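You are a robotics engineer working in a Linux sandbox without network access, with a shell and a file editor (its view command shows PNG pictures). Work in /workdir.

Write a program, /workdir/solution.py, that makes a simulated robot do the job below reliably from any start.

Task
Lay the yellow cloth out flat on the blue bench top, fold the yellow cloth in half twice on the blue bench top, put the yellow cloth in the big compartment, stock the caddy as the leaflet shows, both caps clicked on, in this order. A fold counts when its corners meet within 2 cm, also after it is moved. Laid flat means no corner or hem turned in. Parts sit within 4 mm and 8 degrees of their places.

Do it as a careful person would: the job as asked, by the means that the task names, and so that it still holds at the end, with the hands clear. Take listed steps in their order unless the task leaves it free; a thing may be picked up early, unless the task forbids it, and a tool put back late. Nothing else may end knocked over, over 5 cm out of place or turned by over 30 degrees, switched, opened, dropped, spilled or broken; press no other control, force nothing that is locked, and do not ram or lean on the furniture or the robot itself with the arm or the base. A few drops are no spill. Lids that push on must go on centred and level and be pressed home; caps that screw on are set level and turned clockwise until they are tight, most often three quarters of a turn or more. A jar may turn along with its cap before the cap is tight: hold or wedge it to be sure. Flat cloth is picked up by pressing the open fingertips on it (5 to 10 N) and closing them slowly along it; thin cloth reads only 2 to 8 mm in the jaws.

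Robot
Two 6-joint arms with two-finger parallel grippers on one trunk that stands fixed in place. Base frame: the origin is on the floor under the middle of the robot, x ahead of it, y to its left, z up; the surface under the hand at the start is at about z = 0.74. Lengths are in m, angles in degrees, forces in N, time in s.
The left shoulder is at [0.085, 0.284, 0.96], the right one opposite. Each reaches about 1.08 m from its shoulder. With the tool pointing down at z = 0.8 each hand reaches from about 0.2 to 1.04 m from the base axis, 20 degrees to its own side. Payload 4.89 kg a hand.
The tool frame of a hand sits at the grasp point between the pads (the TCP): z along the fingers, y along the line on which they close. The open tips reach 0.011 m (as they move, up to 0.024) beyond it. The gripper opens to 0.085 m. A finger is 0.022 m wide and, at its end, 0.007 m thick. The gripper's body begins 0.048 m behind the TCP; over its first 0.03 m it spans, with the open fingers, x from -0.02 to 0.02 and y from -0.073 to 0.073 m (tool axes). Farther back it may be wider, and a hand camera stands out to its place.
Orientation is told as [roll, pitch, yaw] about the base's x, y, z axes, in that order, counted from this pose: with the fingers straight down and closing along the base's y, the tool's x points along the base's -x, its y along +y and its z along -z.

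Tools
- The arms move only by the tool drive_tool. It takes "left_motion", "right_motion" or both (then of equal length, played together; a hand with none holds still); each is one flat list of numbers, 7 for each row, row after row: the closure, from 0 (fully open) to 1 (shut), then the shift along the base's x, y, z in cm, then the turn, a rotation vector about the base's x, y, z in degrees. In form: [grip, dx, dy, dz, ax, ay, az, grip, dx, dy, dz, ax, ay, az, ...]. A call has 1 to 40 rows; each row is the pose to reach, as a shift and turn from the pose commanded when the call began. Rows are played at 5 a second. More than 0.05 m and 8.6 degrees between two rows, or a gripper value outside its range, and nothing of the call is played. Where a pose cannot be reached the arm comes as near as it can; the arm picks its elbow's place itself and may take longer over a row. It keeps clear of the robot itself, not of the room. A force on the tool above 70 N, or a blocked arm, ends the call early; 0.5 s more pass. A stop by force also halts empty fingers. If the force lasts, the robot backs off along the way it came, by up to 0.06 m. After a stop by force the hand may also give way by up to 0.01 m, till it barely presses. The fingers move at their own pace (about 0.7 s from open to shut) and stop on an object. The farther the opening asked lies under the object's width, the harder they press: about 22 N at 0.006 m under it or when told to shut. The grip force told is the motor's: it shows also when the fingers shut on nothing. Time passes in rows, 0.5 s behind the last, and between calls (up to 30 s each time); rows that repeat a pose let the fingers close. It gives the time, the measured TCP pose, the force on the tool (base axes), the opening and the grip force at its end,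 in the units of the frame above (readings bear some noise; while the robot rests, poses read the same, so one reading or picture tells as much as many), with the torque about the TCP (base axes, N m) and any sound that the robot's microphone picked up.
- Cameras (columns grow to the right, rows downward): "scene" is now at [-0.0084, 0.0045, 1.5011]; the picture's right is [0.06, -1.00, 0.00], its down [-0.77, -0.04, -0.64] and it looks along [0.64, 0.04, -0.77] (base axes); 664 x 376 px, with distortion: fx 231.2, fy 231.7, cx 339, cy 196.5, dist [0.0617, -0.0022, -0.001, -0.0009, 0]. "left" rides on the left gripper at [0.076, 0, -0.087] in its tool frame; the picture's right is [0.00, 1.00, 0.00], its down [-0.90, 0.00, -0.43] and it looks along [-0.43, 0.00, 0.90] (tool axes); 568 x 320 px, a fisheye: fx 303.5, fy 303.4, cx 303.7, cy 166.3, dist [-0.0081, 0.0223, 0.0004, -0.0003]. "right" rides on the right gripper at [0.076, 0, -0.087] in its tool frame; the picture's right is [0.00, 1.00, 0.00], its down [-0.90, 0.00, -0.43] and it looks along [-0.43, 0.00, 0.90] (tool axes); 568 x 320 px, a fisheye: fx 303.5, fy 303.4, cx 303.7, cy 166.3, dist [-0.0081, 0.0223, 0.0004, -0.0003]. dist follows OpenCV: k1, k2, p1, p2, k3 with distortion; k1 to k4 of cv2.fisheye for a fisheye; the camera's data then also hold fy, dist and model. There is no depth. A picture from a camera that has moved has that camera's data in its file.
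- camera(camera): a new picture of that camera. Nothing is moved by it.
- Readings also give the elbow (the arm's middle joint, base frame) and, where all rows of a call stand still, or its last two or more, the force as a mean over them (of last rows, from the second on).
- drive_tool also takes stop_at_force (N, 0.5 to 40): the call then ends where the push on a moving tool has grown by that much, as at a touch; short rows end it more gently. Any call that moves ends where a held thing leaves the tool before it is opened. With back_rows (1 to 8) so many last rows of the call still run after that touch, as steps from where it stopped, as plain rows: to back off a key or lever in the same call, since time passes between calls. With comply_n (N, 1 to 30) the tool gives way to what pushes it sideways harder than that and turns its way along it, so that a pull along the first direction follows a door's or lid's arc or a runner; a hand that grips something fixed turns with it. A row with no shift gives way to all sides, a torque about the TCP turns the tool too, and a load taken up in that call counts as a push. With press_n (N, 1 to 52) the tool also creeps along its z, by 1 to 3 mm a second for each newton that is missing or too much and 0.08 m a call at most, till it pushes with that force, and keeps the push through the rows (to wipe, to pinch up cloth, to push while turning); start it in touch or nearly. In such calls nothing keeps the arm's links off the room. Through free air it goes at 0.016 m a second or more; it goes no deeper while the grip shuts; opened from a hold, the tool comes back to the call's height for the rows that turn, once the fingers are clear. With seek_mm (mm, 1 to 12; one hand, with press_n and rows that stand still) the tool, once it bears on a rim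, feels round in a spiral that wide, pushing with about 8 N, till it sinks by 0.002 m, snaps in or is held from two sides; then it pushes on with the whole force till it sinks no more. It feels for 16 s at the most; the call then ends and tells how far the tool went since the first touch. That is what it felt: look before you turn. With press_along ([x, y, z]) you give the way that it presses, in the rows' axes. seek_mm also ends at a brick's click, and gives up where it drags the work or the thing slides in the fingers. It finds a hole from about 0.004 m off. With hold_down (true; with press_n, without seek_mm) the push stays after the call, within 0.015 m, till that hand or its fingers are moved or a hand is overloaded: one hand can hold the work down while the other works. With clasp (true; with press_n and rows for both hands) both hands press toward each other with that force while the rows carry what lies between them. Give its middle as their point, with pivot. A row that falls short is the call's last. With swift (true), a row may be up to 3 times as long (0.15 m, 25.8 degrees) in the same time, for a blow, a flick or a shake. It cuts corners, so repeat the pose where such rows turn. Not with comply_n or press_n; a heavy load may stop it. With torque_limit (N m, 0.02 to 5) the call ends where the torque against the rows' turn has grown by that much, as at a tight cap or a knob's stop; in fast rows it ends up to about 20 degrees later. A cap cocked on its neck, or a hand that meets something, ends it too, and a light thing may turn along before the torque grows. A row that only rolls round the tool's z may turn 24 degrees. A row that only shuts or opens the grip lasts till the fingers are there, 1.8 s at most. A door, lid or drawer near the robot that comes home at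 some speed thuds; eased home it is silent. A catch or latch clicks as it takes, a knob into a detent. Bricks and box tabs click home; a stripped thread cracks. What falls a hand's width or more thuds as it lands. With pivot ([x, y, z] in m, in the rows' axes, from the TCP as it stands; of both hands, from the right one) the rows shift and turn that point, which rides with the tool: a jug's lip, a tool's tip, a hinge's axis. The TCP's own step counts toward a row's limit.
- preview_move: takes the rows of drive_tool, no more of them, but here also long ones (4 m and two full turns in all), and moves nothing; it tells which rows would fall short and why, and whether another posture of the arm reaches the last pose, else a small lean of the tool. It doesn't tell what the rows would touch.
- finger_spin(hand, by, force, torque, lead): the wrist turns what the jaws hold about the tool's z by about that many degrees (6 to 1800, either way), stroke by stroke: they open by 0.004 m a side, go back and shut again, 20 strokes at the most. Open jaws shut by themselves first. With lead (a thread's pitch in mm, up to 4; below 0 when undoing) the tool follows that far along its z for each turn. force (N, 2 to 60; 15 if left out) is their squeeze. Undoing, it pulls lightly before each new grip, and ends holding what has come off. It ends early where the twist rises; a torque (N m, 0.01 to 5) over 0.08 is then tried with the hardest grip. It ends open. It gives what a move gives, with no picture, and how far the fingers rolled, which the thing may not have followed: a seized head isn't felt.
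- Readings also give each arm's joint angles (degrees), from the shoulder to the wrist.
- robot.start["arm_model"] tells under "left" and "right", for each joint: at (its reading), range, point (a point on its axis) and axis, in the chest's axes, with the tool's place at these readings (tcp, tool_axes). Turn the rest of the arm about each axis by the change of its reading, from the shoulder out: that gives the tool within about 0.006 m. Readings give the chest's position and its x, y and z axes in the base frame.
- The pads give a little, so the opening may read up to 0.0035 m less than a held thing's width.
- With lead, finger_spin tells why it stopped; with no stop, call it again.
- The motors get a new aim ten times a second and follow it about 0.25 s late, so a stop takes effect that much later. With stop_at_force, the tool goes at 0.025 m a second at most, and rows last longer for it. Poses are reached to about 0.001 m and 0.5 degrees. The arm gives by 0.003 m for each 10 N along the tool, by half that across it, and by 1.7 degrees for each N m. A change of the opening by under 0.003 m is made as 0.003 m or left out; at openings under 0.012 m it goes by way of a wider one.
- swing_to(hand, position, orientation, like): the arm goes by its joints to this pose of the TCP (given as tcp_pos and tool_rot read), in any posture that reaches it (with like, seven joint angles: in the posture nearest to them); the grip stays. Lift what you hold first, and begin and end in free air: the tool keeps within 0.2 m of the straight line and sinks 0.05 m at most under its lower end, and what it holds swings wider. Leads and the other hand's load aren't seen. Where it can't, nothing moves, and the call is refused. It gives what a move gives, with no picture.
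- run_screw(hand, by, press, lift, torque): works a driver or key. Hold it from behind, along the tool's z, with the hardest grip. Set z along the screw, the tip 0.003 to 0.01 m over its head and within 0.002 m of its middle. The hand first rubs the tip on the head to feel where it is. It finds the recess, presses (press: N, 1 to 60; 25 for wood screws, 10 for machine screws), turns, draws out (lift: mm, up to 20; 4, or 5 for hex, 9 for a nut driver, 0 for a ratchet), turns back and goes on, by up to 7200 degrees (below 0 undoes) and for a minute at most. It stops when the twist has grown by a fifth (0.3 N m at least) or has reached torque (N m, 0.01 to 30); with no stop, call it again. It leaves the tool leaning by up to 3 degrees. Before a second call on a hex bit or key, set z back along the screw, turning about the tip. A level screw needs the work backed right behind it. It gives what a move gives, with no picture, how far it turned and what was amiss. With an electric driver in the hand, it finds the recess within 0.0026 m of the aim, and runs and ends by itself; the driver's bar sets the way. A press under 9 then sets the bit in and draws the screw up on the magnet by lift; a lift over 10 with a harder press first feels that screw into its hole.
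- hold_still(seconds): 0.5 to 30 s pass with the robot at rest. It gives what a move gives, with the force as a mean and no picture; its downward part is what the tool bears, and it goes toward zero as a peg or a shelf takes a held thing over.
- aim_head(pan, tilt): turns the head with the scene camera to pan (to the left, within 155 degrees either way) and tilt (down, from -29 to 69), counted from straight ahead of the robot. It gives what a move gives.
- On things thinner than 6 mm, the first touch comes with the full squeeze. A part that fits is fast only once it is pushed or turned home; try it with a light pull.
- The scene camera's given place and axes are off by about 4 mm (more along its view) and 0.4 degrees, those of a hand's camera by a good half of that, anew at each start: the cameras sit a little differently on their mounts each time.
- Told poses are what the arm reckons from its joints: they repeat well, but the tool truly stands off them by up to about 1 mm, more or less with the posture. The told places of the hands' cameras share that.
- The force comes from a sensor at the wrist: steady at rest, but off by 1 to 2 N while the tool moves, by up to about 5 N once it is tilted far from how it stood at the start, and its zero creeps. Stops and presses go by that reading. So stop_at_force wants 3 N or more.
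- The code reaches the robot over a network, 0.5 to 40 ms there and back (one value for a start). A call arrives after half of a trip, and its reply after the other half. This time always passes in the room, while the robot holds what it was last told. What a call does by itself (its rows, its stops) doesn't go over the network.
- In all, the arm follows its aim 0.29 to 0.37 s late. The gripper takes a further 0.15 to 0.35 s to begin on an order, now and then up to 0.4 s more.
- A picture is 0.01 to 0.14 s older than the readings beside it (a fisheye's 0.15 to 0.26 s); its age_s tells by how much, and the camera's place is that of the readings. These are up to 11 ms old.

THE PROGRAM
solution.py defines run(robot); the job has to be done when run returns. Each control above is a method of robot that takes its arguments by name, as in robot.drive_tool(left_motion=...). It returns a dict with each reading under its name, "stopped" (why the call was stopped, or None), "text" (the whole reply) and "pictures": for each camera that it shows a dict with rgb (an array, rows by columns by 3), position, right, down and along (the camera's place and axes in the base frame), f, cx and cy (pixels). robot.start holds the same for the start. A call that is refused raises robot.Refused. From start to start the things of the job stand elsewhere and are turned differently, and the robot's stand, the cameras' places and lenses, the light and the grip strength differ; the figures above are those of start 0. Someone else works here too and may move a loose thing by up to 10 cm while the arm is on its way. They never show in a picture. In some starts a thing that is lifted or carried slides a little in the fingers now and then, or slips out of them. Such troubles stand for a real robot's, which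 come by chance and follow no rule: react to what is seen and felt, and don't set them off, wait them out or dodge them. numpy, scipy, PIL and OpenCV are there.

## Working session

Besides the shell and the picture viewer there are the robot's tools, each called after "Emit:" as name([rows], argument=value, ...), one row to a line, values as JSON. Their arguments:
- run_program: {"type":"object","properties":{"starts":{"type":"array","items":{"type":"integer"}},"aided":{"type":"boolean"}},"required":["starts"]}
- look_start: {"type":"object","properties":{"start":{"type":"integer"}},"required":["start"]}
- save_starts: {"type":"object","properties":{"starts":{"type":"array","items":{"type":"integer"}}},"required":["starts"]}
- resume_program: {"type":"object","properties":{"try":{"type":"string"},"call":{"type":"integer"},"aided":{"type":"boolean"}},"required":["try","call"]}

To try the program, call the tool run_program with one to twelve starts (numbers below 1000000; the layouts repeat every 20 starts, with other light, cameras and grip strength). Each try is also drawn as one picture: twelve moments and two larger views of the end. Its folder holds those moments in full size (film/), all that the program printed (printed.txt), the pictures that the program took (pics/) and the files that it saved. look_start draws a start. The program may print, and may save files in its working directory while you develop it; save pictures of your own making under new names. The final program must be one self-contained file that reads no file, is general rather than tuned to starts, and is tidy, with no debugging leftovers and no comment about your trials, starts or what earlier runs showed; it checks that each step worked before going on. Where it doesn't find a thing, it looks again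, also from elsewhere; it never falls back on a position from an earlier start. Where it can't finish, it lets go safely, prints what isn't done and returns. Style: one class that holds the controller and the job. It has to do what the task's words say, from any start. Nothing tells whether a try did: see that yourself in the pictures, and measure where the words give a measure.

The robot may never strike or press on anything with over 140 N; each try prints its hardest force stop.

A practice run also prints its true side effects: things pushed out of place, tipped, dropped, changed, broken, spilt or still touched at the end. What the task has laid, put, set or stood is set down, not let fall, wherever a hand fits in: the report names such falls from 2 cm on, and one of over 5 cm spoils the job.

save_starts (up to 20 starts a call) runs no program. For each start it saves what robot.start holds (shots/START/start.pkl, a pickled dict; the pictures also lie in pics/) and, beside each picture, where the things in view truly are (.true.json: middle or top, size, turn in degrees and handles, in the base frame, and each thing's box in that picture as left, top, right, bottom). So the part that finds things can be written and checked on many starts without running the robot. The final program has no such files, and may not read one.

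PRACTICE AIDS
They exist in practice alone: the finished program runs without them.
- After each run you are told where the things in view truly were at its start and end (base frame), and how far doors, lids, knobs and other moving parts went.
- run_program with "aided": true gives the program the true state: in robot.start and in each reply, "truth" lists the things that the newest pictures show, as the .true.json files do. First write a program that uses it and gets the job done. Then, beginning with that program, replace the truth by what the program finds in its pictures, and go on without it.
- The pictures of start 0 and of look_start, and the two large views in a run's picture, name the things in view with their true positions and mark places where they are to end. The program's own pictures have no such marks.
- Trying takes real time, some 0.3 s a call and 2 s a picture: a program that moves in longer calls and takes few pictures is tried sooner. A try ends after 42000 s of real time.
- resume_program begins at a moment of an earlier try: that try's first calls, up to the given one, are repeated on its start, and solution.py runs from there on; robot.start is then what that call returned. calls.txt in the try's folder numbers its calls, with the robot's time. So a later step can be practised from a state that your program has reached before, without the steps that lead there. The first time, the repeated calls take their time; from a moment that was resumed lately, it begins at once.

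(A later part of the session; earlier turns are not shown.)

```bash
cd /workdir; cat build.sh; wc -l src/*; cat src/00_head* src/10_geom*
```

```text
#!/bin/sh
cd /workdir
cat src/*.py > solution.py
[ -n "$1" ] && cat dev/tail.py dev/common.py "$1" >> solution.py
python3 -m py_compile solution.py && echo built $(wc -l < solution.py) lines; date
   84 src/00_head.py
  235 src/10_geom.py
  196 src/20_clothvis.py
  104 src/25_caddyvis.py
  161 src/30_parts.py
  138 src/40_motion.py
  427 src/50_cloth.py
  298 src/60_stock.py
   36 src/80_job.py
    4 src/90_main.py
 1683 total
"""Lay out, fold and stow the yellow cloth, then stock the cleaning caddy."""
import itertools
import math
from types import SimpleNamespace

import cv2
import numpy as np
from scipy import ndimage, optimize
from scipy.spatial.transform import Rotation

HANDS = ("left", "right")
SIDE = {"left": 1, "right": -1}
UP = np.array([0.0, 0.0, 1.0])
BENCH_Z = 0.74

# The robot.
ARM_BASE = {"left": np.array([0.06, 0.42, 0.96]), "right": np.array([0.06, -0.42, 0.96])}
ARM_LENGTH, WRIST_ASIDE, WRIST_LINK, TOOL_LENGTH = 0.817, 0.134, 0.1, 0.242
FULL_OPENING = 0.085
TIP = 0.024                                      # shut fingertips beyond the TCP
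CAMERA_AT = np.array([-0.076, 0.0, 0.087])       # from the TCP of a hand that points down
CAMERA_TILT = 25.4
CALIBRATION_STANDS = {"left": ((0.18, 0), (0.15, -80), (0.15, 80), (0.32, 0)), "right": ((0.18, 60), (0.32, 0), (0.2, -20))}

# The cloth.
CLOTH, CLOTH_THICK = 0.295, 0.00105
HEM_OPENING, HEM_BITE = 0.042, 0.035             # a pinch at a folded hem, and how much cloth it takes
FOLD_OPENING, FOLD_BITE = 0.026, 0.019           # the same at the outer fold
LAYS = 16                                        # tries at laying it flat

# Ways of laying the held cloth down: how far the fingertips are before their goal, how high, and how they lean back.
LAY_BY_POINTS = ((0.38, 0.32, 0), (0.38, 0.294, 0), (0.282, 0.27, 0), (0.13, 0.122, 0), (0.015, 0.015, 0), (0, 0.009, 0))
LAY_BY_HEM = ((0.315, 0.295, 0), (0.315, 0.269, 0), (0.257, 0.245, 0), (0.119, 0.111, 0), (0.015, 0.015, 0), (0, 0.005, 0))
LAY_BY_ONE_POINT = ((0.42, 0.43, 0), (0.39, 0.38, 0), (0.18, 0.17, 0), (0, 0.009, 0))
LAY_BACK = ((0.06, 0.085, 0), (0.124, 0.108, 0), (0.186, 0.075, 0), (0.24, 0.014, 0))

# The caddy. Its own axes run from its middle toward the insert, and to the left of that.
CADDY_HALF, CADDY_RIM, CADDY_FLOOR = (0.16, 0.1), 0.773, 0.748
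INSERT_AT, INSERT_HALF, INSERT_TOP = (0.0975, 0.0), (0.0565, 0.094), 0.77
COMPARTMENT_AT, COMPARTMENT_HALF = (-0.059, 0.0), 0.094
HOLES = {"dust puffer": (0.128, 0.06, 0.01512), "spray bottle": (0.072, 0.06, 0.01714),
         "swab tube": (0.128, 0.0, 0.01212), "key brush": (0.072, 0.0, 0.01212), "gel pot": (0.1, -0.062, 0.02507)}
TRAY_HALF, TRAY_RIM, TRAY_FLOOR = (0.18, 0.045), 0.752, 0.744


# Colours as the logarithms of red over green, blue over green and brightness (the insert has 180): means, spreads.
COLOURS = {
    "red": ((1.25, -0.04, 5.1), (0.35, 0.15, 0.6)), "black": ((0.0, 0.0, 3.75), (0.2, 0.12, 0.35)),
    "blue": ((-0.42, 0.57, 4.9), (0.17, 0.13, 0.7)), "sky": ((-0.42, 0.22, 5.05), (0.25, 0.15, 0.45)),
    "white": ((0.0, -0.01, 5.5), (0.08, 0.08, 0.45)), "purple": ((0.42, 0.66, 4.9), (0.18, 0.2, 0.7)),
    "orange": ((0.47, -0.86, 5.5), (0.15, 0.25, 0.5)), "green": ((-0.28, -0.21, 4.25), (0.16, 0.16, 0.4)),
    "brown": ((0.13, -0.085, 4.4), (0.06, 0.06, 0.3)), "steel": ((0.0, -0.02, 4.5), (0.12, 0.1, 0.5)),
}


def round_part(profile, rims, bands, mark, grip, squeeze=6, lean=0):
    """A turned part, in mm: (height, radius) pairs, its sharp rims, where its colours end, its most telling spot,
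    the height at which it is held with how far the fingers reach past that, and how they squeeze and lean."""
    heights, radii = np.array(profile, float).T / 1000
    return SimpleNamespace(
        heights=heights, radii=radii, height=heights[-1], rims=np.array(rims) / 1000, bands=bands,
        mark=mark / 1000, colour=next(name for top, name in bands if top >= mark),
        grip=grip[0] / 1000, depth=grip[1] / 1000, width=2 * np.interp(grip[0] / 1000, heights, radii),
        squeeze=squeeze / 1000, lean=lean)


# In the leaflet's order.
PARTS = {
    "dust puffer": round_part(
        [(0, 14), (25, 14), (32, 17.7), (40, 21), (50, 22.5), (60, 21), (68, 16.7), (74, 10.5), (77, 5.5), (82, 5), (112, 2)],
        [0], [(77, "red"), (112, "black")], mark=50, grip=(50, 14), squeeze=10, lean=28),
    "spray bottle": round_part(
        [(0, 16), (70, 16), (75, 14.3), (78, 11.5), (81, 11.5), (81.1, 9), (89, 9), (89.1, 6), (100, 6)],
        [0], [(78, "sky"), (100, "white")], mark=88, grip=(54, 10)),
    "spray cap": round_part([(0, 11), (24, 11)], [0, 24], [(24, "blue")], mark=15, grip=(18, 11)),
    "swab tube": round_part([(0, 11), (70, 11), (70.1, 9.7), (79, 9.7)], [0], [(79, "white")], mark=72, grip=(52, 10)),
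    "key brush": round_part(
        [(0, 10.7), (48, 10.7), (49, 10), (60, 10), (76, 13), (81, 11.5), (83, 8)],
        [0], [(48, "green"), (59, "steel"), (83, "brown")], mark=74, grip=(42, 11)),
    "tube cap": round_part([(0, 12), (16, 12)], [0, 16], [(16, "purple")], mark=11, grip=(11, 7)),
    "gel pot": round_part(
        [(0, 24), (30, 24), (30.1, 25), (44, 25)], [0, 30.1, 44], [(30, "steel"), (44, "orange")], mark=40, grip=(36, 7)),
}
CAP_SEATS = {"spray cap": ("spray bottle", 0.081), "tube cap": ("swab tube", 0.071)}


# ---------------------------------------------------------------- geometry

def unit(v):
    v = np.asarray(v, float)
    return v / (np.linalg.norm(v, axis=-1, keepdims=True) + 1e-12)


def dist(a, b):
    return float(np.linalg.norm(np.asarray(a, float) - b))


def xyz(xy, z):
    return np.array([xy[0], xy[1], z], float)


def heading(v):
    return math.degrees(math.atan2(v[1], v[0]))


def way(degrees):
    return np.array([math.cos(math.radians(degrees)), math.sin(math.radians(degrees))])


def across(v):
    """The plane vector v turned a quarter to the left."""
    return np.array([-v[1], v[0]])


def wrap(degrees, period=360.0):
    return (degrees + period / 2) % period - period / 2


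def placed(frame, local):
    """Points given in a frame (x, y, yaw), in the base's axes."""
    local = np.asarray(local, float)
    return frame[:2] + local[..., :1] * way(frame[2]) + local[..., 1:2] * way(frame[2] + 90)


def seen_from(frame, points):
    """Points of the base's plane in a frame's own axes."""
    return (np.asarray(points)[..., :2] - frame[:2]) @ np.array([way(frame[2]), way(frame[2] + 90)]).T


def yawed(degrees):
    return Rotation.from_euler("z", degrees, degrees=True)


def pitched(degrees):
    return Rotation.from_euler("y", degrees, degrees=True)


def yaw_of(rot):
    return wrap(heading(rot.apply([0, 1, 0])) - 90)


def rectangle(half, step=0.004):
    """Points round a rectangle about the origin."""
    corners = np.array([(1, 1), (-1, 1), (-1, -1), (1, -1), (1, 1)]) * half
    return np.vstack([np.linspace(a, b, round(dist(a, b) / step), endpoint=False) for a, b in zip(corners, corners[1:])])


def bezier(*points, count=16):
    """Points along the smooth curve that these points steer."""
    shares, order = np.linspace(0, 1, count)[:, None], len(points) - 1
    return sum(math.comb(order, k) * shares ** k * (1 - shares) ** (order - k) * point for k, point in enumerate(points))


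def at_height(points, z):
    return np.insert(np.asarray(points, float), 2, z, -1)


def leaned(rot, toward, degrees):
    """rot, tipped so that the fingers point by so many degrees toward a direction in the plane."""
    axis = np.cross(-UP, xyz(unit(toward[:2]), 0))
    return Rotation.from_rotvec(axis * degrees, degrees=True) * rot


def closure(opening):
    return float(np.clip(1 - opening / FULL_OPENING, 0, 1))


def tip_reach(opening):
    """How far the fingertips reach beyond the TCP; they swing on an arc as they open."""
    return 0.0245 - 0.057 + math.sqrt(0.057 ** 2 - (opening / 2 - 0.0055) ** 2)


def hand_boxes(opening):
    """Boxes (low corner, high corner) that cover a hand that points down, from its TCP."""
    half, tip = opening / 2, -tip_reach(opening)
    boxes = [(0.011, half + 0.008, 0.0, 0.005), (0.011, half + 0.016, 0.005, 0.035), (0.02, half + 0.028, 0.035, 0.048),
             (0.02, min(half + 0.045, 0.073), 0.048, 0.062), (0.02, 0.073, 0.062, 0.098), (0.045, 0.073, 0.098, 0.13),
             (0.05, 0.05, 0.13, 0.33)]
    camera = (-0.105, -0.03, 0.061), (-0.04, 0.03, 0.125)
    return np.array([((-x, -y, tip + low), (x, y, tip + high)) for x, y, low, high in boxes] + [camera])


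def hand_points(pos, rot, opening, count=2):
    shares = np.array(list(itertools.product(np.linspace(0, 1, count), repeat=3)))
    return pos + rot.apply(np.vstack([low + shares * (high - low) for low, high in hand_boxes(opening)]))


def hand_clearance(points, pos, rot, opening):
    """How far a hand keeps from some points."""
    local, boxes = rot.inv().apply(points - pos)[:, None], hand_boxes(opening)
    return float(np.linalg.norm(np.maximum(np.maximum(boxes[:, 0] - local, local - boxes[:, 1]), 0), axis=-1).min())


def arm_heading(hand, wrist):
    """The direction of the plane in which the arm stands when its wrist is at this place."""
    wrist = wrist - ARM_BASE[hand]
    aside = math.asin(WRIST_ASIDE / max(np.hypot(*wrist[:2]), WRIST_ASIDE))
    return heading(wrist) + SIDE[hand] * math.degrees(aside)


def arm_slack(hand, pos, rot):
    """How far the arm is from being stretched out, or from meeting the body, with the tool at this pose."""
    fingers = rot.apply(-UP)
    wrist = pos - TOOL_LENGTH * fingers
    normal = xyz(way(arm_heading(hand, wrist) + 90), 0)
    joint = wrist + SIDE[hand] * WRIST_ASIDE * normal - WRIST_LINK * unit(np.cross(fingers, normal))
    return min(ARM_LENGTH - dist(joint, ARM_BASE[hand]), dist(wrist[:2], ARM_BASE[hand][:2]) - 0.29 + 0.22 * (pos[2] - 0.78))


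def within_reach(hand, pos, rot, toward=None, slack=0.015):
    """rot, leaned away from the arm's base (or toward a direction) or back as little as the reach needs."""
    if toward is None:
        toward = pos - ARM_BASE[hand] if dist(pos[:2], ARM_BASE[hand][:2]) > 0.55 else way(180)
    best = -np.inf, rot
    for degrees in range(0, 60, 2):
        turn = leaned(rot, toward, degrees)
        best = max(best, (arm_slack(hand, pos, turn), turn), key=lambda choice: choice[0])
        if best[0] >= slack:
            break
    return best[1]


def tips_at(hand, tip, rot):
    """The pose that has the shut fingertips at a place, leaning as far as the reach needs."""
    rot = within_reach(hand, tip + TIP * rot.apply(UP), rot, slack=0.02)
    return tip + TIP * rot.apply(UP), rot


# ---------------------------------------------------------------- cameras

def finger_shadow(view, pos, rot, opening):
    """The pixels that a hand's own fingers hide."""
    shadow = np.zeros(view.rgb.shape[:2], np.uint8)
    half, tip = opening / 2, -tip_reach(opening)
    pieces = ([(0.011, half, half + 0.0075, tip), (0.011, half, half + 0.012, tip + 0.036)],
              [(0.013, half + 0.002, half + 0.022, tip + 0.035), (0.018, half, half + 0.04, tip + 0.06)])
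    for side, piece in itertools.product((1, -1), pieces):
        points = [(x, side * y, z) for wide, *ys, z in piece for x in (-wide, wide) for y in ys]
        cv2.fillConvexPoly(shadow, cv2.convexHull(np.int32(project(view, pos + rot.apply(points)).round())), 1)
    return grown(shadow, 2)


def make_view(picture):
    u, _, vt = np.linalg.svd(np.array([picture["right"], picture["down"], picture["along"]], float))
    return SimpleNamespace(
        rgb=np.asarray(picture["rgb"], np.float32), origin=np.array(picture["position"], float),
        axes=u @ vt, focal=np.array([picture["f"], picture.get("fy", picture["f"])], float),
        centre=np.array([picture["cx"], picture["cy"]], float),
        dist=np.r_[np.array(picture.get("dist", []), float), np.zeros(5)][:5],
        fisheye=picture.get("model") == "fisheye", valid=np.ones(np.shape(picture["rgb"])[:2], np.float32))


def project(view, points):
    x, y, z = np.moveaxis((np.asarray(points, float) - view.origin) @ view.axes.T, -1, 0)
    k = view.dist
    if view.fisheye:
        r = np.hypot(x, y) + 1e-12
        angle = np.arctan2(r, z)
        scale = angle * np.polyval([k[3], k[2], k[1], k[0], 1], angle ** 2) / r
        u, v = x * scale, y * scale
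    else:
        x, y = x / np.maximum(z, 1e-3), y / np.maximum(z, 1e-3)
        r2 = np.minimum(x * x + y * y, 9.0)
        scale = np.polyval([k[4], k[1], k[0], 1], r2)
        u = x * scale + 2 * k[2] * x * y + k[3] * (r2 + 2 * x * x)
        v = y * scale + 2 * k[3] * x * y + k[2] * (r2 + 2 * y * y)
    return np.stack([u, v], -1) * view.focal + view.centre


def trimmed(view, trim):
    """The view with its camera shifted and turned a little, in the camera's own axes."""
    return SimpleNamespace(**{**vars(view), "origin": view.origin + trim[:3] @ view.axes,
                              "axes": Rotation.from_rotvec(trim[3:]).as_matrix() @ view.axes})


def read_picture(image, uv, outside=0.0):
    """The values of a picture, or of a map of its size, at a row or a table of pixels."""
    values = cv2.remap(image, np.float32(uv).reshape(-1, uv.shape[-2], 2), None, cv2.INTER_LINEAR, borderValue=outside)
    return values.reshape(uv.shape[:-1] + image.shape[2:])


def make_grid(centre, half, step):
    """A map of a level plane: rows run along x, columns along y."""
    half = np.broadcast_to(np.asarray(half, float), 2)
    shape = tuple(int(n) for n in np.round(2 * half / step))
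    corner = np.asarray(centre[:2], float) - half + step / 2
    return SimpleNamespace(corner=corner, step=step, shape=shape,
                           xy=corner + step * np.moveaxis(np.indices(shape), 0, -1))


def read_map(grid, image, xy, outside=0.0):
    cells = (np.asarray(xy, float) - grid.corner) / grid.step
    values = ndimage.map_coordinates(np.asarray(image, np.float32), cells.reshape(-1, 2).T, order=1, cval=outside)
    return values.reshape(cells.shape[:-1])


def from_above(view, grid, z=BENCH_Z):
    """The picture redrawn on a level plane; black where the camera doesn't see it."""
    return read_picture(view.rgb, project(view, at_height(grid.xy, z)))


def blobs(mask, least=1):
    """The connected parts of a mask, largest first."""
    labels, count = ndimage.label(mask)
    sizes = np.bincount(labels.ravel(), minlength=count + 1)[1:]
    return [labels == k + 1 for k in np.argsort(-sizes) if sizes[k] >= least]


def disc(radius):
    radius = int(round(radius))
    return cv2.getStructuringElement(cv2.MORPH_ELLIPSE, (2 * radius + 1, 2 * radius + 1))


def grown(mask, radius):
    return cv2.dilate(mask.astype(np.uint8), disc(radius)) > 0


def shrunk(mask, radius):
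    return cv2.erode(mask.astype(np.uint8), disc(radius)) > 0
```

```bash
cd /workdir; cat src/20_clothvis*
```

```text
# ---------------------------------------------------------------- seeing the cloth

def yellowness(rgb):
    """Above 0 on yellow, about 0 on grey and below 0 on blue, whatever the brightness."""
    r, g, b = np.moveaxis(rgb, -1, 0)
    return (np.minimum(r, g) - b) / (r + g + b + 30)


def is_bench(rgb):
    r, g, b = np.moveaxis(rgb, -1, 0)
    return ((b - r) / (r + g + b + 30) > 0.055) & (g > r) & (b > 25)


def cloth_mask(rgb, step):
    """The cloth in a picture from above with cells of this size."""
    smooth = cv2.GaussianBlur(rgb, (0, 0), max(0.5, 0.0008 / step))
    yellow = yellowness(smooth)
    hue = smooth[..., 1] / (smooth[..., 0] + 1)
    parts = [m for m in blobs((yellow > 0.17) & (hue > 0.55), 0.0006 / step ** 2) if np.median(hue[m]) > 0.62]
    if not parts:
        return np.zeros(yellow.shape, bool)
    main = max(parts, key=lambda m: m.sum() * min(np.median(hue[m]) - 0.6, 0.1))
    near = grown(main, max(1, 0.003 / step))
    return ndimage.binary_fill_holes(main | (near & (yellow > 0.09)))


def outline(grid, mask):
    """The mask's outer edge, anticlockwise, with a point every millimetre."""
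    found = cv2.findContours(mask.astype(np.uint8), cv2.RETR_EXTERNAL, cv2.CHAIN_APPROX_NONE)[0]
    edge = max(found, key=len)[:, 0, ::-1] * grid.step + grid.corner
    edge = ndimage.gaussian_filter1d(edge, 1.0, axis=0, mode="wrap")
    if np.sum(edge[:, 0] * np.roll(edge[:, 1], -1) - edge[:, 1] * np.roll(edge[:, 0], -1)) < 0:
        edge = edge[::-1]
    edge = np.vstack([edge, edge[:1]])
    run = np.r_[0, np.cumsum(np.linalg.norm(np.diff(edge, axis=0), axis=1))]
    marks = np.arange(0, run[-1], 0.001)
    return np.stack([np.interp(marks, run, edge[:, k]) for k in range(2)], -1)


def fit_line(points):
    """A line through the points: a point on it, its direction (first to last) and the worst miss."""
    middle = points.mean(0)
    direction = np.linalg.eigh((points - middle).T @ (points - middle))[1][:, 1]
    direction = direction * np.sign(direction @ (points[-1] - points[0]) + 1e-12)
    return middle, direction, float(np.abs((points - middle) @ across(direction)).max())


def crossing(p, u, q, v):
    return p + u * ((q - p) @ across(v)) / (u @ across(v) + 1e-12)


def outline_corners(edge, bare):
    """The pointed places of an outline. bare(points) tells where the cloth is seen to end."""
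    count, span = len(edge), 10
    back, forth = unit(np.roll(edge, span, 0) - edge), unit(np.roll(edge, -span, 0) - edge)
    angle = np.degrees(np.arctan2(forth[:, 0] * back[:, 1] - forth[:, 1] * back[:, 0], (back * forth).sum(1))) % 360
    outside = edge + 0.005 * unit((np.roll(edge, -2, 0) - np.roll(edge, 2, 0)) @ [[0, -1], [1, 0]])
    free = bare(outside) > 0.5
    corners = []
    for i in np.flatnonzero((angle < 140) & (angle <= ndimage.minimum_filter1d(angle, 17, mode="wrap"))):
        if free[(i + np.arange(-9, 10)) % count].mean() < 0.75:
            continue
        arms = []
        for side in (1, -1):
            points = edge[(i + side * np.arange(3, min(320, count // 2))) % count]
            length = 9
            while length + 3 < len(points) and fit_line(points[:length + 3])[2] < 0.001 + 0.012 * length / 1000:
                length += 3
            arms.append((*fit_line(points[:min(length, 24)])[:2], (length + 3) / 1000))
        (p, u, long_u), (q, v, long_v) = arms
        opening = math.degrees(math.atan2(across(u) @ v, u @ v)) % 360
        tip = crossing(p, u, q, v) if 25 < opening < 155 else edge[i]
        blunt = float(np.linalg.norm(edge[(i + np.arange(-6, 7)) % count] - tip, axis=1).min())
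        corners.append(SimpleNamespace(
            at=tip if blunt < 0.004 else edge[i], inward=unit(u + v), sides=(u, v), angle=opening, blunt=blunt,
            lengths=(long_u, long_v), height=None))
    return corners


def picture_corners(view, grid):
    """The cloth's mask, where there is none for sure, and its outline's corners, as one picture shows them."""
    mask = cloth_mask(from_above(view, grid), grid.step)
    bare = (read_picture(view.valid, project(view, at_height(grid.xy, BENCH_Z))) > 0.9) & ~mask
    return mask, bare, outline_corners(outline(grid, mask), lambda p: read_map(grid, bare, p)) if mask.any() else []


def sight_lines_meet(first, p, second, q):
    """Where the lines from two cameras to points of the bench come closest, and how close."""
    u, v = unit(xyz(p, BENCH_Z) - first.origin), unit(xyz(q, BENCH_Z) - second.origin)
    s, t = np.linalg.lstsq(np.stack([u, -v], 1), second.origin - first.origin, rcond=None)[0]
    a, b = first.origin + s * u, second.origin + t * v
    return (a + b) / 2, dist(a, b)


def see_cloth(views, centre):
    """The cloth's footprint and pointed places, with their heights, from two pictures."""
    grid = make_grid(centre, 0.3, 0.001)
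    (mask_a, bare_a, corners_a), (mask_b, bare_b, corners_b) = (picture_corners(v, grid) for v in views)
    parts = blobs((mask_a | mask_b) & ~bare_a & ~bare_b, 1500)
    if not parts:
        return None
    pairs = []
    for a, b in itertools.product(corners_a, corners_b):
        point, miss = sight_lines_meet(views[0], a.at, views[1], b.at)
        height = point[2] - BENCH_Z
        if miss < 0.004 and -0.008 < height < 0.06 and a.inward @ b.inward > 0.75:
            pairs.append((miss + 0.05 * abs(height), a, b, point))
    corners, used = [], set()
    for _, a, b, point in sorted(pairs, key=lambda pair: pair[0]):
        if id(a) not in used and id(b) not in used:
            used |= {id(a), id(b)}
            corners.append(SimpleNamespace(at=point[:2], inward=unit(a.inward + b.inward),
                                           odds=true_corner_odds(a, b, point[2] - BENCH_Z)))
    mask, edge = parts[0], outline(grid, parts[0])
    centre = grid.xy[mask].mean(0)
    for angle in range(0, 360, 30):
        tip = edge[np.argmax(edge @ way(angle))]
        if all(dist(tip, corner.at) > 0.03 for corner in corners):
            near = grid.xy[mask & (np.linalg.norm(grid.xy - tip, axis=-1) < 0.03)]
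            corners.append(SimpleNamespace(at=tip, inward=unit(near.mean(0) - tip), odds=0.0))
    return SimpleNamespace(grid=grid, mask=mask, edge=edge, corners=corners, centre=centre, quad=fit_quad(edge),
                           spread=mask.sum() * (grid.step / CLOTH) ** 2)


def true_corner_odds(first, second, height):
    """Near 1 for a pointed place that two pictures show like one of the cloth's own corners, free and flat."""
    angle, blunt = (first.angle + second.angle) / 2, (first.blunt + second.blunt) / 2
    square = math.exp(-((angle - 90) / 22) ** 2 - ((first.angle - second.angle) / 25) ** 2)
    low = 1 / (1 + (max(height - 0.004, 0) / 0.014) ** 2)
    sharp = 1 / (1 + (max(blunt - 0.002, 0) / 0.0015) ** 2)
    roomy = min(1.0, 0.4 + np.maximum(first.lengths, second.lengths).min() / 0.04)
    return square * low * sharp * roomy


def fit_quad(edge):
    """Four straight sides for an outline: their corners, anticlockwise, and how far the outline strays from them."""
    corners = cv2.boxPoints(cv2.minAreaRect(np.float32(1000 * edge))).astype(float) / 1000
    if across(corners[1] - corners[0]) @ (corners[2] - corners[1]) < 0:
        corners = corners[::-1]
    for _ in range(2):
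        lines = []
        for a, b in zip(corners, np.roll(corners, -1, 0)):
            along, inward = seen_from(np.r_[a, heading(b - a)], edge).T
            points = edge[(np.abs(along / dist(a, b) - 0.5) < 0.4) & (np.abs(inward) < 0.03)]
            if len(points) < 0.5 * dist(a, b) / 0.001:
                return None
            lines.append(fit_line(points))
        corners = np.array([crossing(*before[:2], *line[:2]) for before, line in zip(lines[-1:] + lines, lines)])
    return SimpleNamespace(corners=corners, sides=np.linalg.norm(np.roll(corners, -1, 0) - corners, axis=1),
                           wavy=max(line[2] for line in lines),
                           blunt=max(np.linalg.norm(edge - corner, axis=1).min() for corner in corners))


def corners_from(cloth, facing):
    """The corners of the cloth's outline, anticlockwise, beginning with the side that faces a direction."""
    corners = cloth.quad.corners
    return np.roll(corners, -np.argmax(unit(np.roll(corners, -1, 0) - corners) @ across(facing)), 0)


def is_flat(cloth, retries):
    """Tells if the cloth lies flat, no corner or hem turned in. A tip that stays curled through retries is let pass."""
    quad, leeway = cloth.quad, min(retries, 3)
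    return (quad is not None and quad.sides.min() > CLOTH - 0.01 and np.ptp(quad.sides) < 0.011
            and quad.blunt < 0.007 + 0.0016 * leeway and quad.wavy < 0.005 + 0.0008 * leeway)


def has_sides(cloth, short, long):
    """Tells if the cloth's outline is a rectangle of these sides, as nearly as corners that meet leave it."""
    quad = cloth.quad
    if quad is None or quad.wavy > 0.009:
        return False
    excess = np.sort(quad.sides) - [short, short, long, long]
    return -0.03 < excess.min() and excess.max() < 0.016


def is_halved(cloth):
    return has_sides(cloth, CLOTH / 2, CLOTH)


def is_quartered(cloth):
    return has_sides(cloth, CLOTH / 2, CLOTH / 2)


def runs_along(cloth, a, b):
    """The share of the straight line between two places that follows the cloth's outline."""
    line = np.linspace(a, b, 20)
    return float((np.linalg.norm(line[:, None] - cloth.edge[::3], axis=-1).min(1) < 0.009).mean())


def has_moved(cloth, view, spot):
    """Tells if a picture shows the cloth's outline near a spot elsewhere than it was."""
    grid = make_grid(spot, 0.08, 0.002)
    top, was = from_above(view, grid, BENCH_Z + 0.003), read_map(cloth.grid, cloth.mask, grid.xy) > 0.5
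    return bool(shrunk(np.where(was, is_bench(top), yellowness(top) > 0.17), 3).sum() > 25)
```

```bash
cd /workdir; cat src/40_motion*
```

```text
class CaddyJob:
    """The controller of both arms and the job that they do."""

    def __init__(self, robot):
        self.robot = robot
        self.reading = robot.start
        self.pos, self.rot = {}, {}
        self.grip = {hand: closure(self.gap(hand)) if self.gap(hand) > 0.01 else 1.0 for hand in HANDS}
        for hand in HANDS:
            self.adopt_measured_pose(hand)
        self.clicks = 0
        self.trim = {hand: np.zeros(6) for hand in HANDS}
        self.white = None
        self.caddy = self.tray = None
        self.parts, self.stocked = {}, set()
        self.free_grid = make_grid((0.7, 0.0), (0.55, 0.8), 0.004)
        self.free = np.zeros(self.free_grid.shape, bool)
        self.zone = self.bench_edge = self.cloth_at = None
        self.laid_toward = np.zeros(2)

    # ------------------------------------------------------------ readings

    def gap(self, hand):
        return self.reading[hand + "_finger_gap"]

    def force(self, hand):
        return np.array(self.reading[hand + "_wrist_force"], float)

    def measured(self, hand):
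        return (np.array(self.reading[hand + "_tcp_pos"], float),
                Rotation.from_euler("xyz", self.reading[hand + "_tool_rot"], degrees=True))

    def adopt_measured_pose(self, hand):
        """Take the commanded pose from the readings, allowing for how the arm gives under a push."""
        pos, self.rot[hand] = self.measured(hand)
        force, fingers = self.force(hand), self.rot[hand].apply(-UP)
        give = 0.00015 * (force + fingers * (force @ fingers))
        self.pos[hand] = pos - give if np.linalg.norm(force) > 2.5 else pos

    def look(self, camera):
        view = make_view(self.robot.camera(camera=camera)["pictures"][camera])
        if camera in HANDS:
            view = trimmed(view, self.trim[camera])
            view.valid = np.float32(~finger_shadow(view, *self.measured(camera), self.gap(camera)))
        if self.zone is None:
            top = cv2.GaussianBlur(from_above(view, self.free_grid), (0, 0), 0.6)
            self.free |= is_bench(top) | grown(cloth_mask(top, self.free_grid.step), 2)
        return view

    # ------------------------------------------------------------ moving

    def drive(self, rows, **options):
        """Play rows of (closure, position, rotation) for one or both hands; tells if all were played."""
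        count = max(map(len, rows.values()))
        for first in range(0, count, 40):
            motions = {}
            for hand, poses in rows.items():
                poses = (poses + poses[-1:] * count)[first:min(first + 40, count)]
                motions[hand + "_motion"] = [
                    float(number) for grip, pos, rot in poses
                    for number in (grip, *(100 * (pos - self.pos[hand])),
                                   *(rot * self.rot[hand].inv()).as_rotvec(degrees=True))]
                self.grip[hand], self.pos[hand], self.rot[hand] = poses[-1]
            self.reading = self.robot.drive_tool(**motions, **options)
            self.clicks += any(sound in str(self.reading.get("heard")) for sound in ("snap", "click"))
            cut_short = bool(self.reading["stopped"])
            for hand in rows:
                pos, rot = self.measured(hand)
                off, turned = dist(pos, self.pos[hand]), math.degrees((rot * self.rot[hand].inv()).magnitude())
                loaded = np.linalg.norm(self.force(hand)) > 2.5
                cut_short |= "press_n" not in options and (off > 0.008 + 0.01 * loaded or turned > 4)
                cut_short |= "approached as far as" in self.reading["text"]
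                if cut_short or "press_n" in options or (not loaded and (off > 0.0015 or turned > 0.8)):
                    self.adopt_measured_pose(hand)
            if cut_short:
                for hand in rows:
                    self.adopt_measured_pose(hand)
                return False
        return True

    def rows_through(self, stations, step=0.04):
        """Rows that lead the hands together through stations, each {hand: (position, rotation, closure)}."""
        now = {hand: (self.pos[hand], self.rot[hand], self.grip[hand]) for hand in set().union(*stations)}
        rows = {hand: [] for hand in now}
        for station in stations:
            goal = {hand: tuple(old if new is None else new
                                for old, new in itertools.zip_longest(now[hand], station.get(hand, ())))
                    for hand in now}
            turn = {hand: (goal[hand][1] * now[hand][1].inv()).as_rotvec(degrees=True) for hand in now}
            count = max(math.ceil(max(dist(goal[hand][0], now[hand][0]) / step, np.linalg.norm(turn[hand]) / 8, 0.5))
                        for hand in now)
            for hand, share in itertools.product(now, np.arange(1, count + 1) / count):
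                rows[hand].append((goal[hand][2], now[hand][0] + share * (goal[hand][0] - now[hand][0]),
                                   Rotation.from_rotvec(share * turn[hand], degrees=True) * now[hand][1]))
            now = goal
        return rows

    def follow(self, *stations, step=0.04, **options):
        """Lead the hands through stations; tells if they got to the last one."""
        return self.drive(self.rows_through(stations, step), **options)

    def move(self, hand, pos=None, rot=None, grip=None, **options):
        return self.follow({hand: (pos, rot, grip)}, **options)

    def press(self, hands, force, rows, **options):
        """Push straight down with a force for so many rows."""
        return self.drive({hand: [(self.grip[hand], self.pos[hand], self.rot[hand])] * rows for hand in hands},
                          press_n=force, press_along=[0, 0, -1], **options)

    def route(self, goals, height):
        """Stations that take the hands up to a safe height, across and down to {hand: (position, rotation, closure)}."""
        stations = [{} for _ in range(4)]
        for hand, (pos, rot, *grip) in goals.items():
            ends = [(xyz(p, max(p[2], height)), r) for p, r in ((self.pos[hand], self.rot[hand]), (pos, rot))]
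            yaws = [wrap(yaw_of(r) - arm_heading(hand, p)) + arm_heading(hand, p) for p, r in ends]
            leans = [(yawed(-yaw) * r).as_rotvec() for yaw, (_, r) in zip(yaws, ends)]
            for station, share in zip(stations, np.linspace(0, 1, 4)):
                place, yaw, lean = ((1 - share) * a + share * b for a, b in ((ends[0][0], ends[1][0]), yaws, leans))
                turn = within_reach(hand, place, yawed(yaw) * Rotation.from_rotvec(lean))
                station[hand] = (place, turn, *grip) if share else (place, turn)
        return stations + [goals, goals]

    def draw_back(self, hand, height):
        """Bring a hand a little toward its own shoulder, away from the other one and from the end of its reach."""
        home = xyz(ARM_BASE[hand][:2] + [0.4, 0.0], max(self.pos[hand][2], height))
        self.move(hand, self.pos[hand] + 0.02 * UP + 0.02 * unit(home - self.pos[hand]))
        self.move(hand, xyz(self.pos[hand], home[2]))
        self.move(hand, self.pos[hand] + min(0.15, dist(home, self.pos[hand])) * unit(home - self.pos[hand]))

    def travel(self, goals, height):
        """Take the hands to their goals over a safe height; where they are held up, draw back and try again."""
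        if self.follow(*self.route(goals, height)):
            return True
        for hand in HANDS:
            self.draw_back(hand, height)
        return all(self.follow(*self.route({hand: goal}, height)) for hand, goal in goals.items())
```

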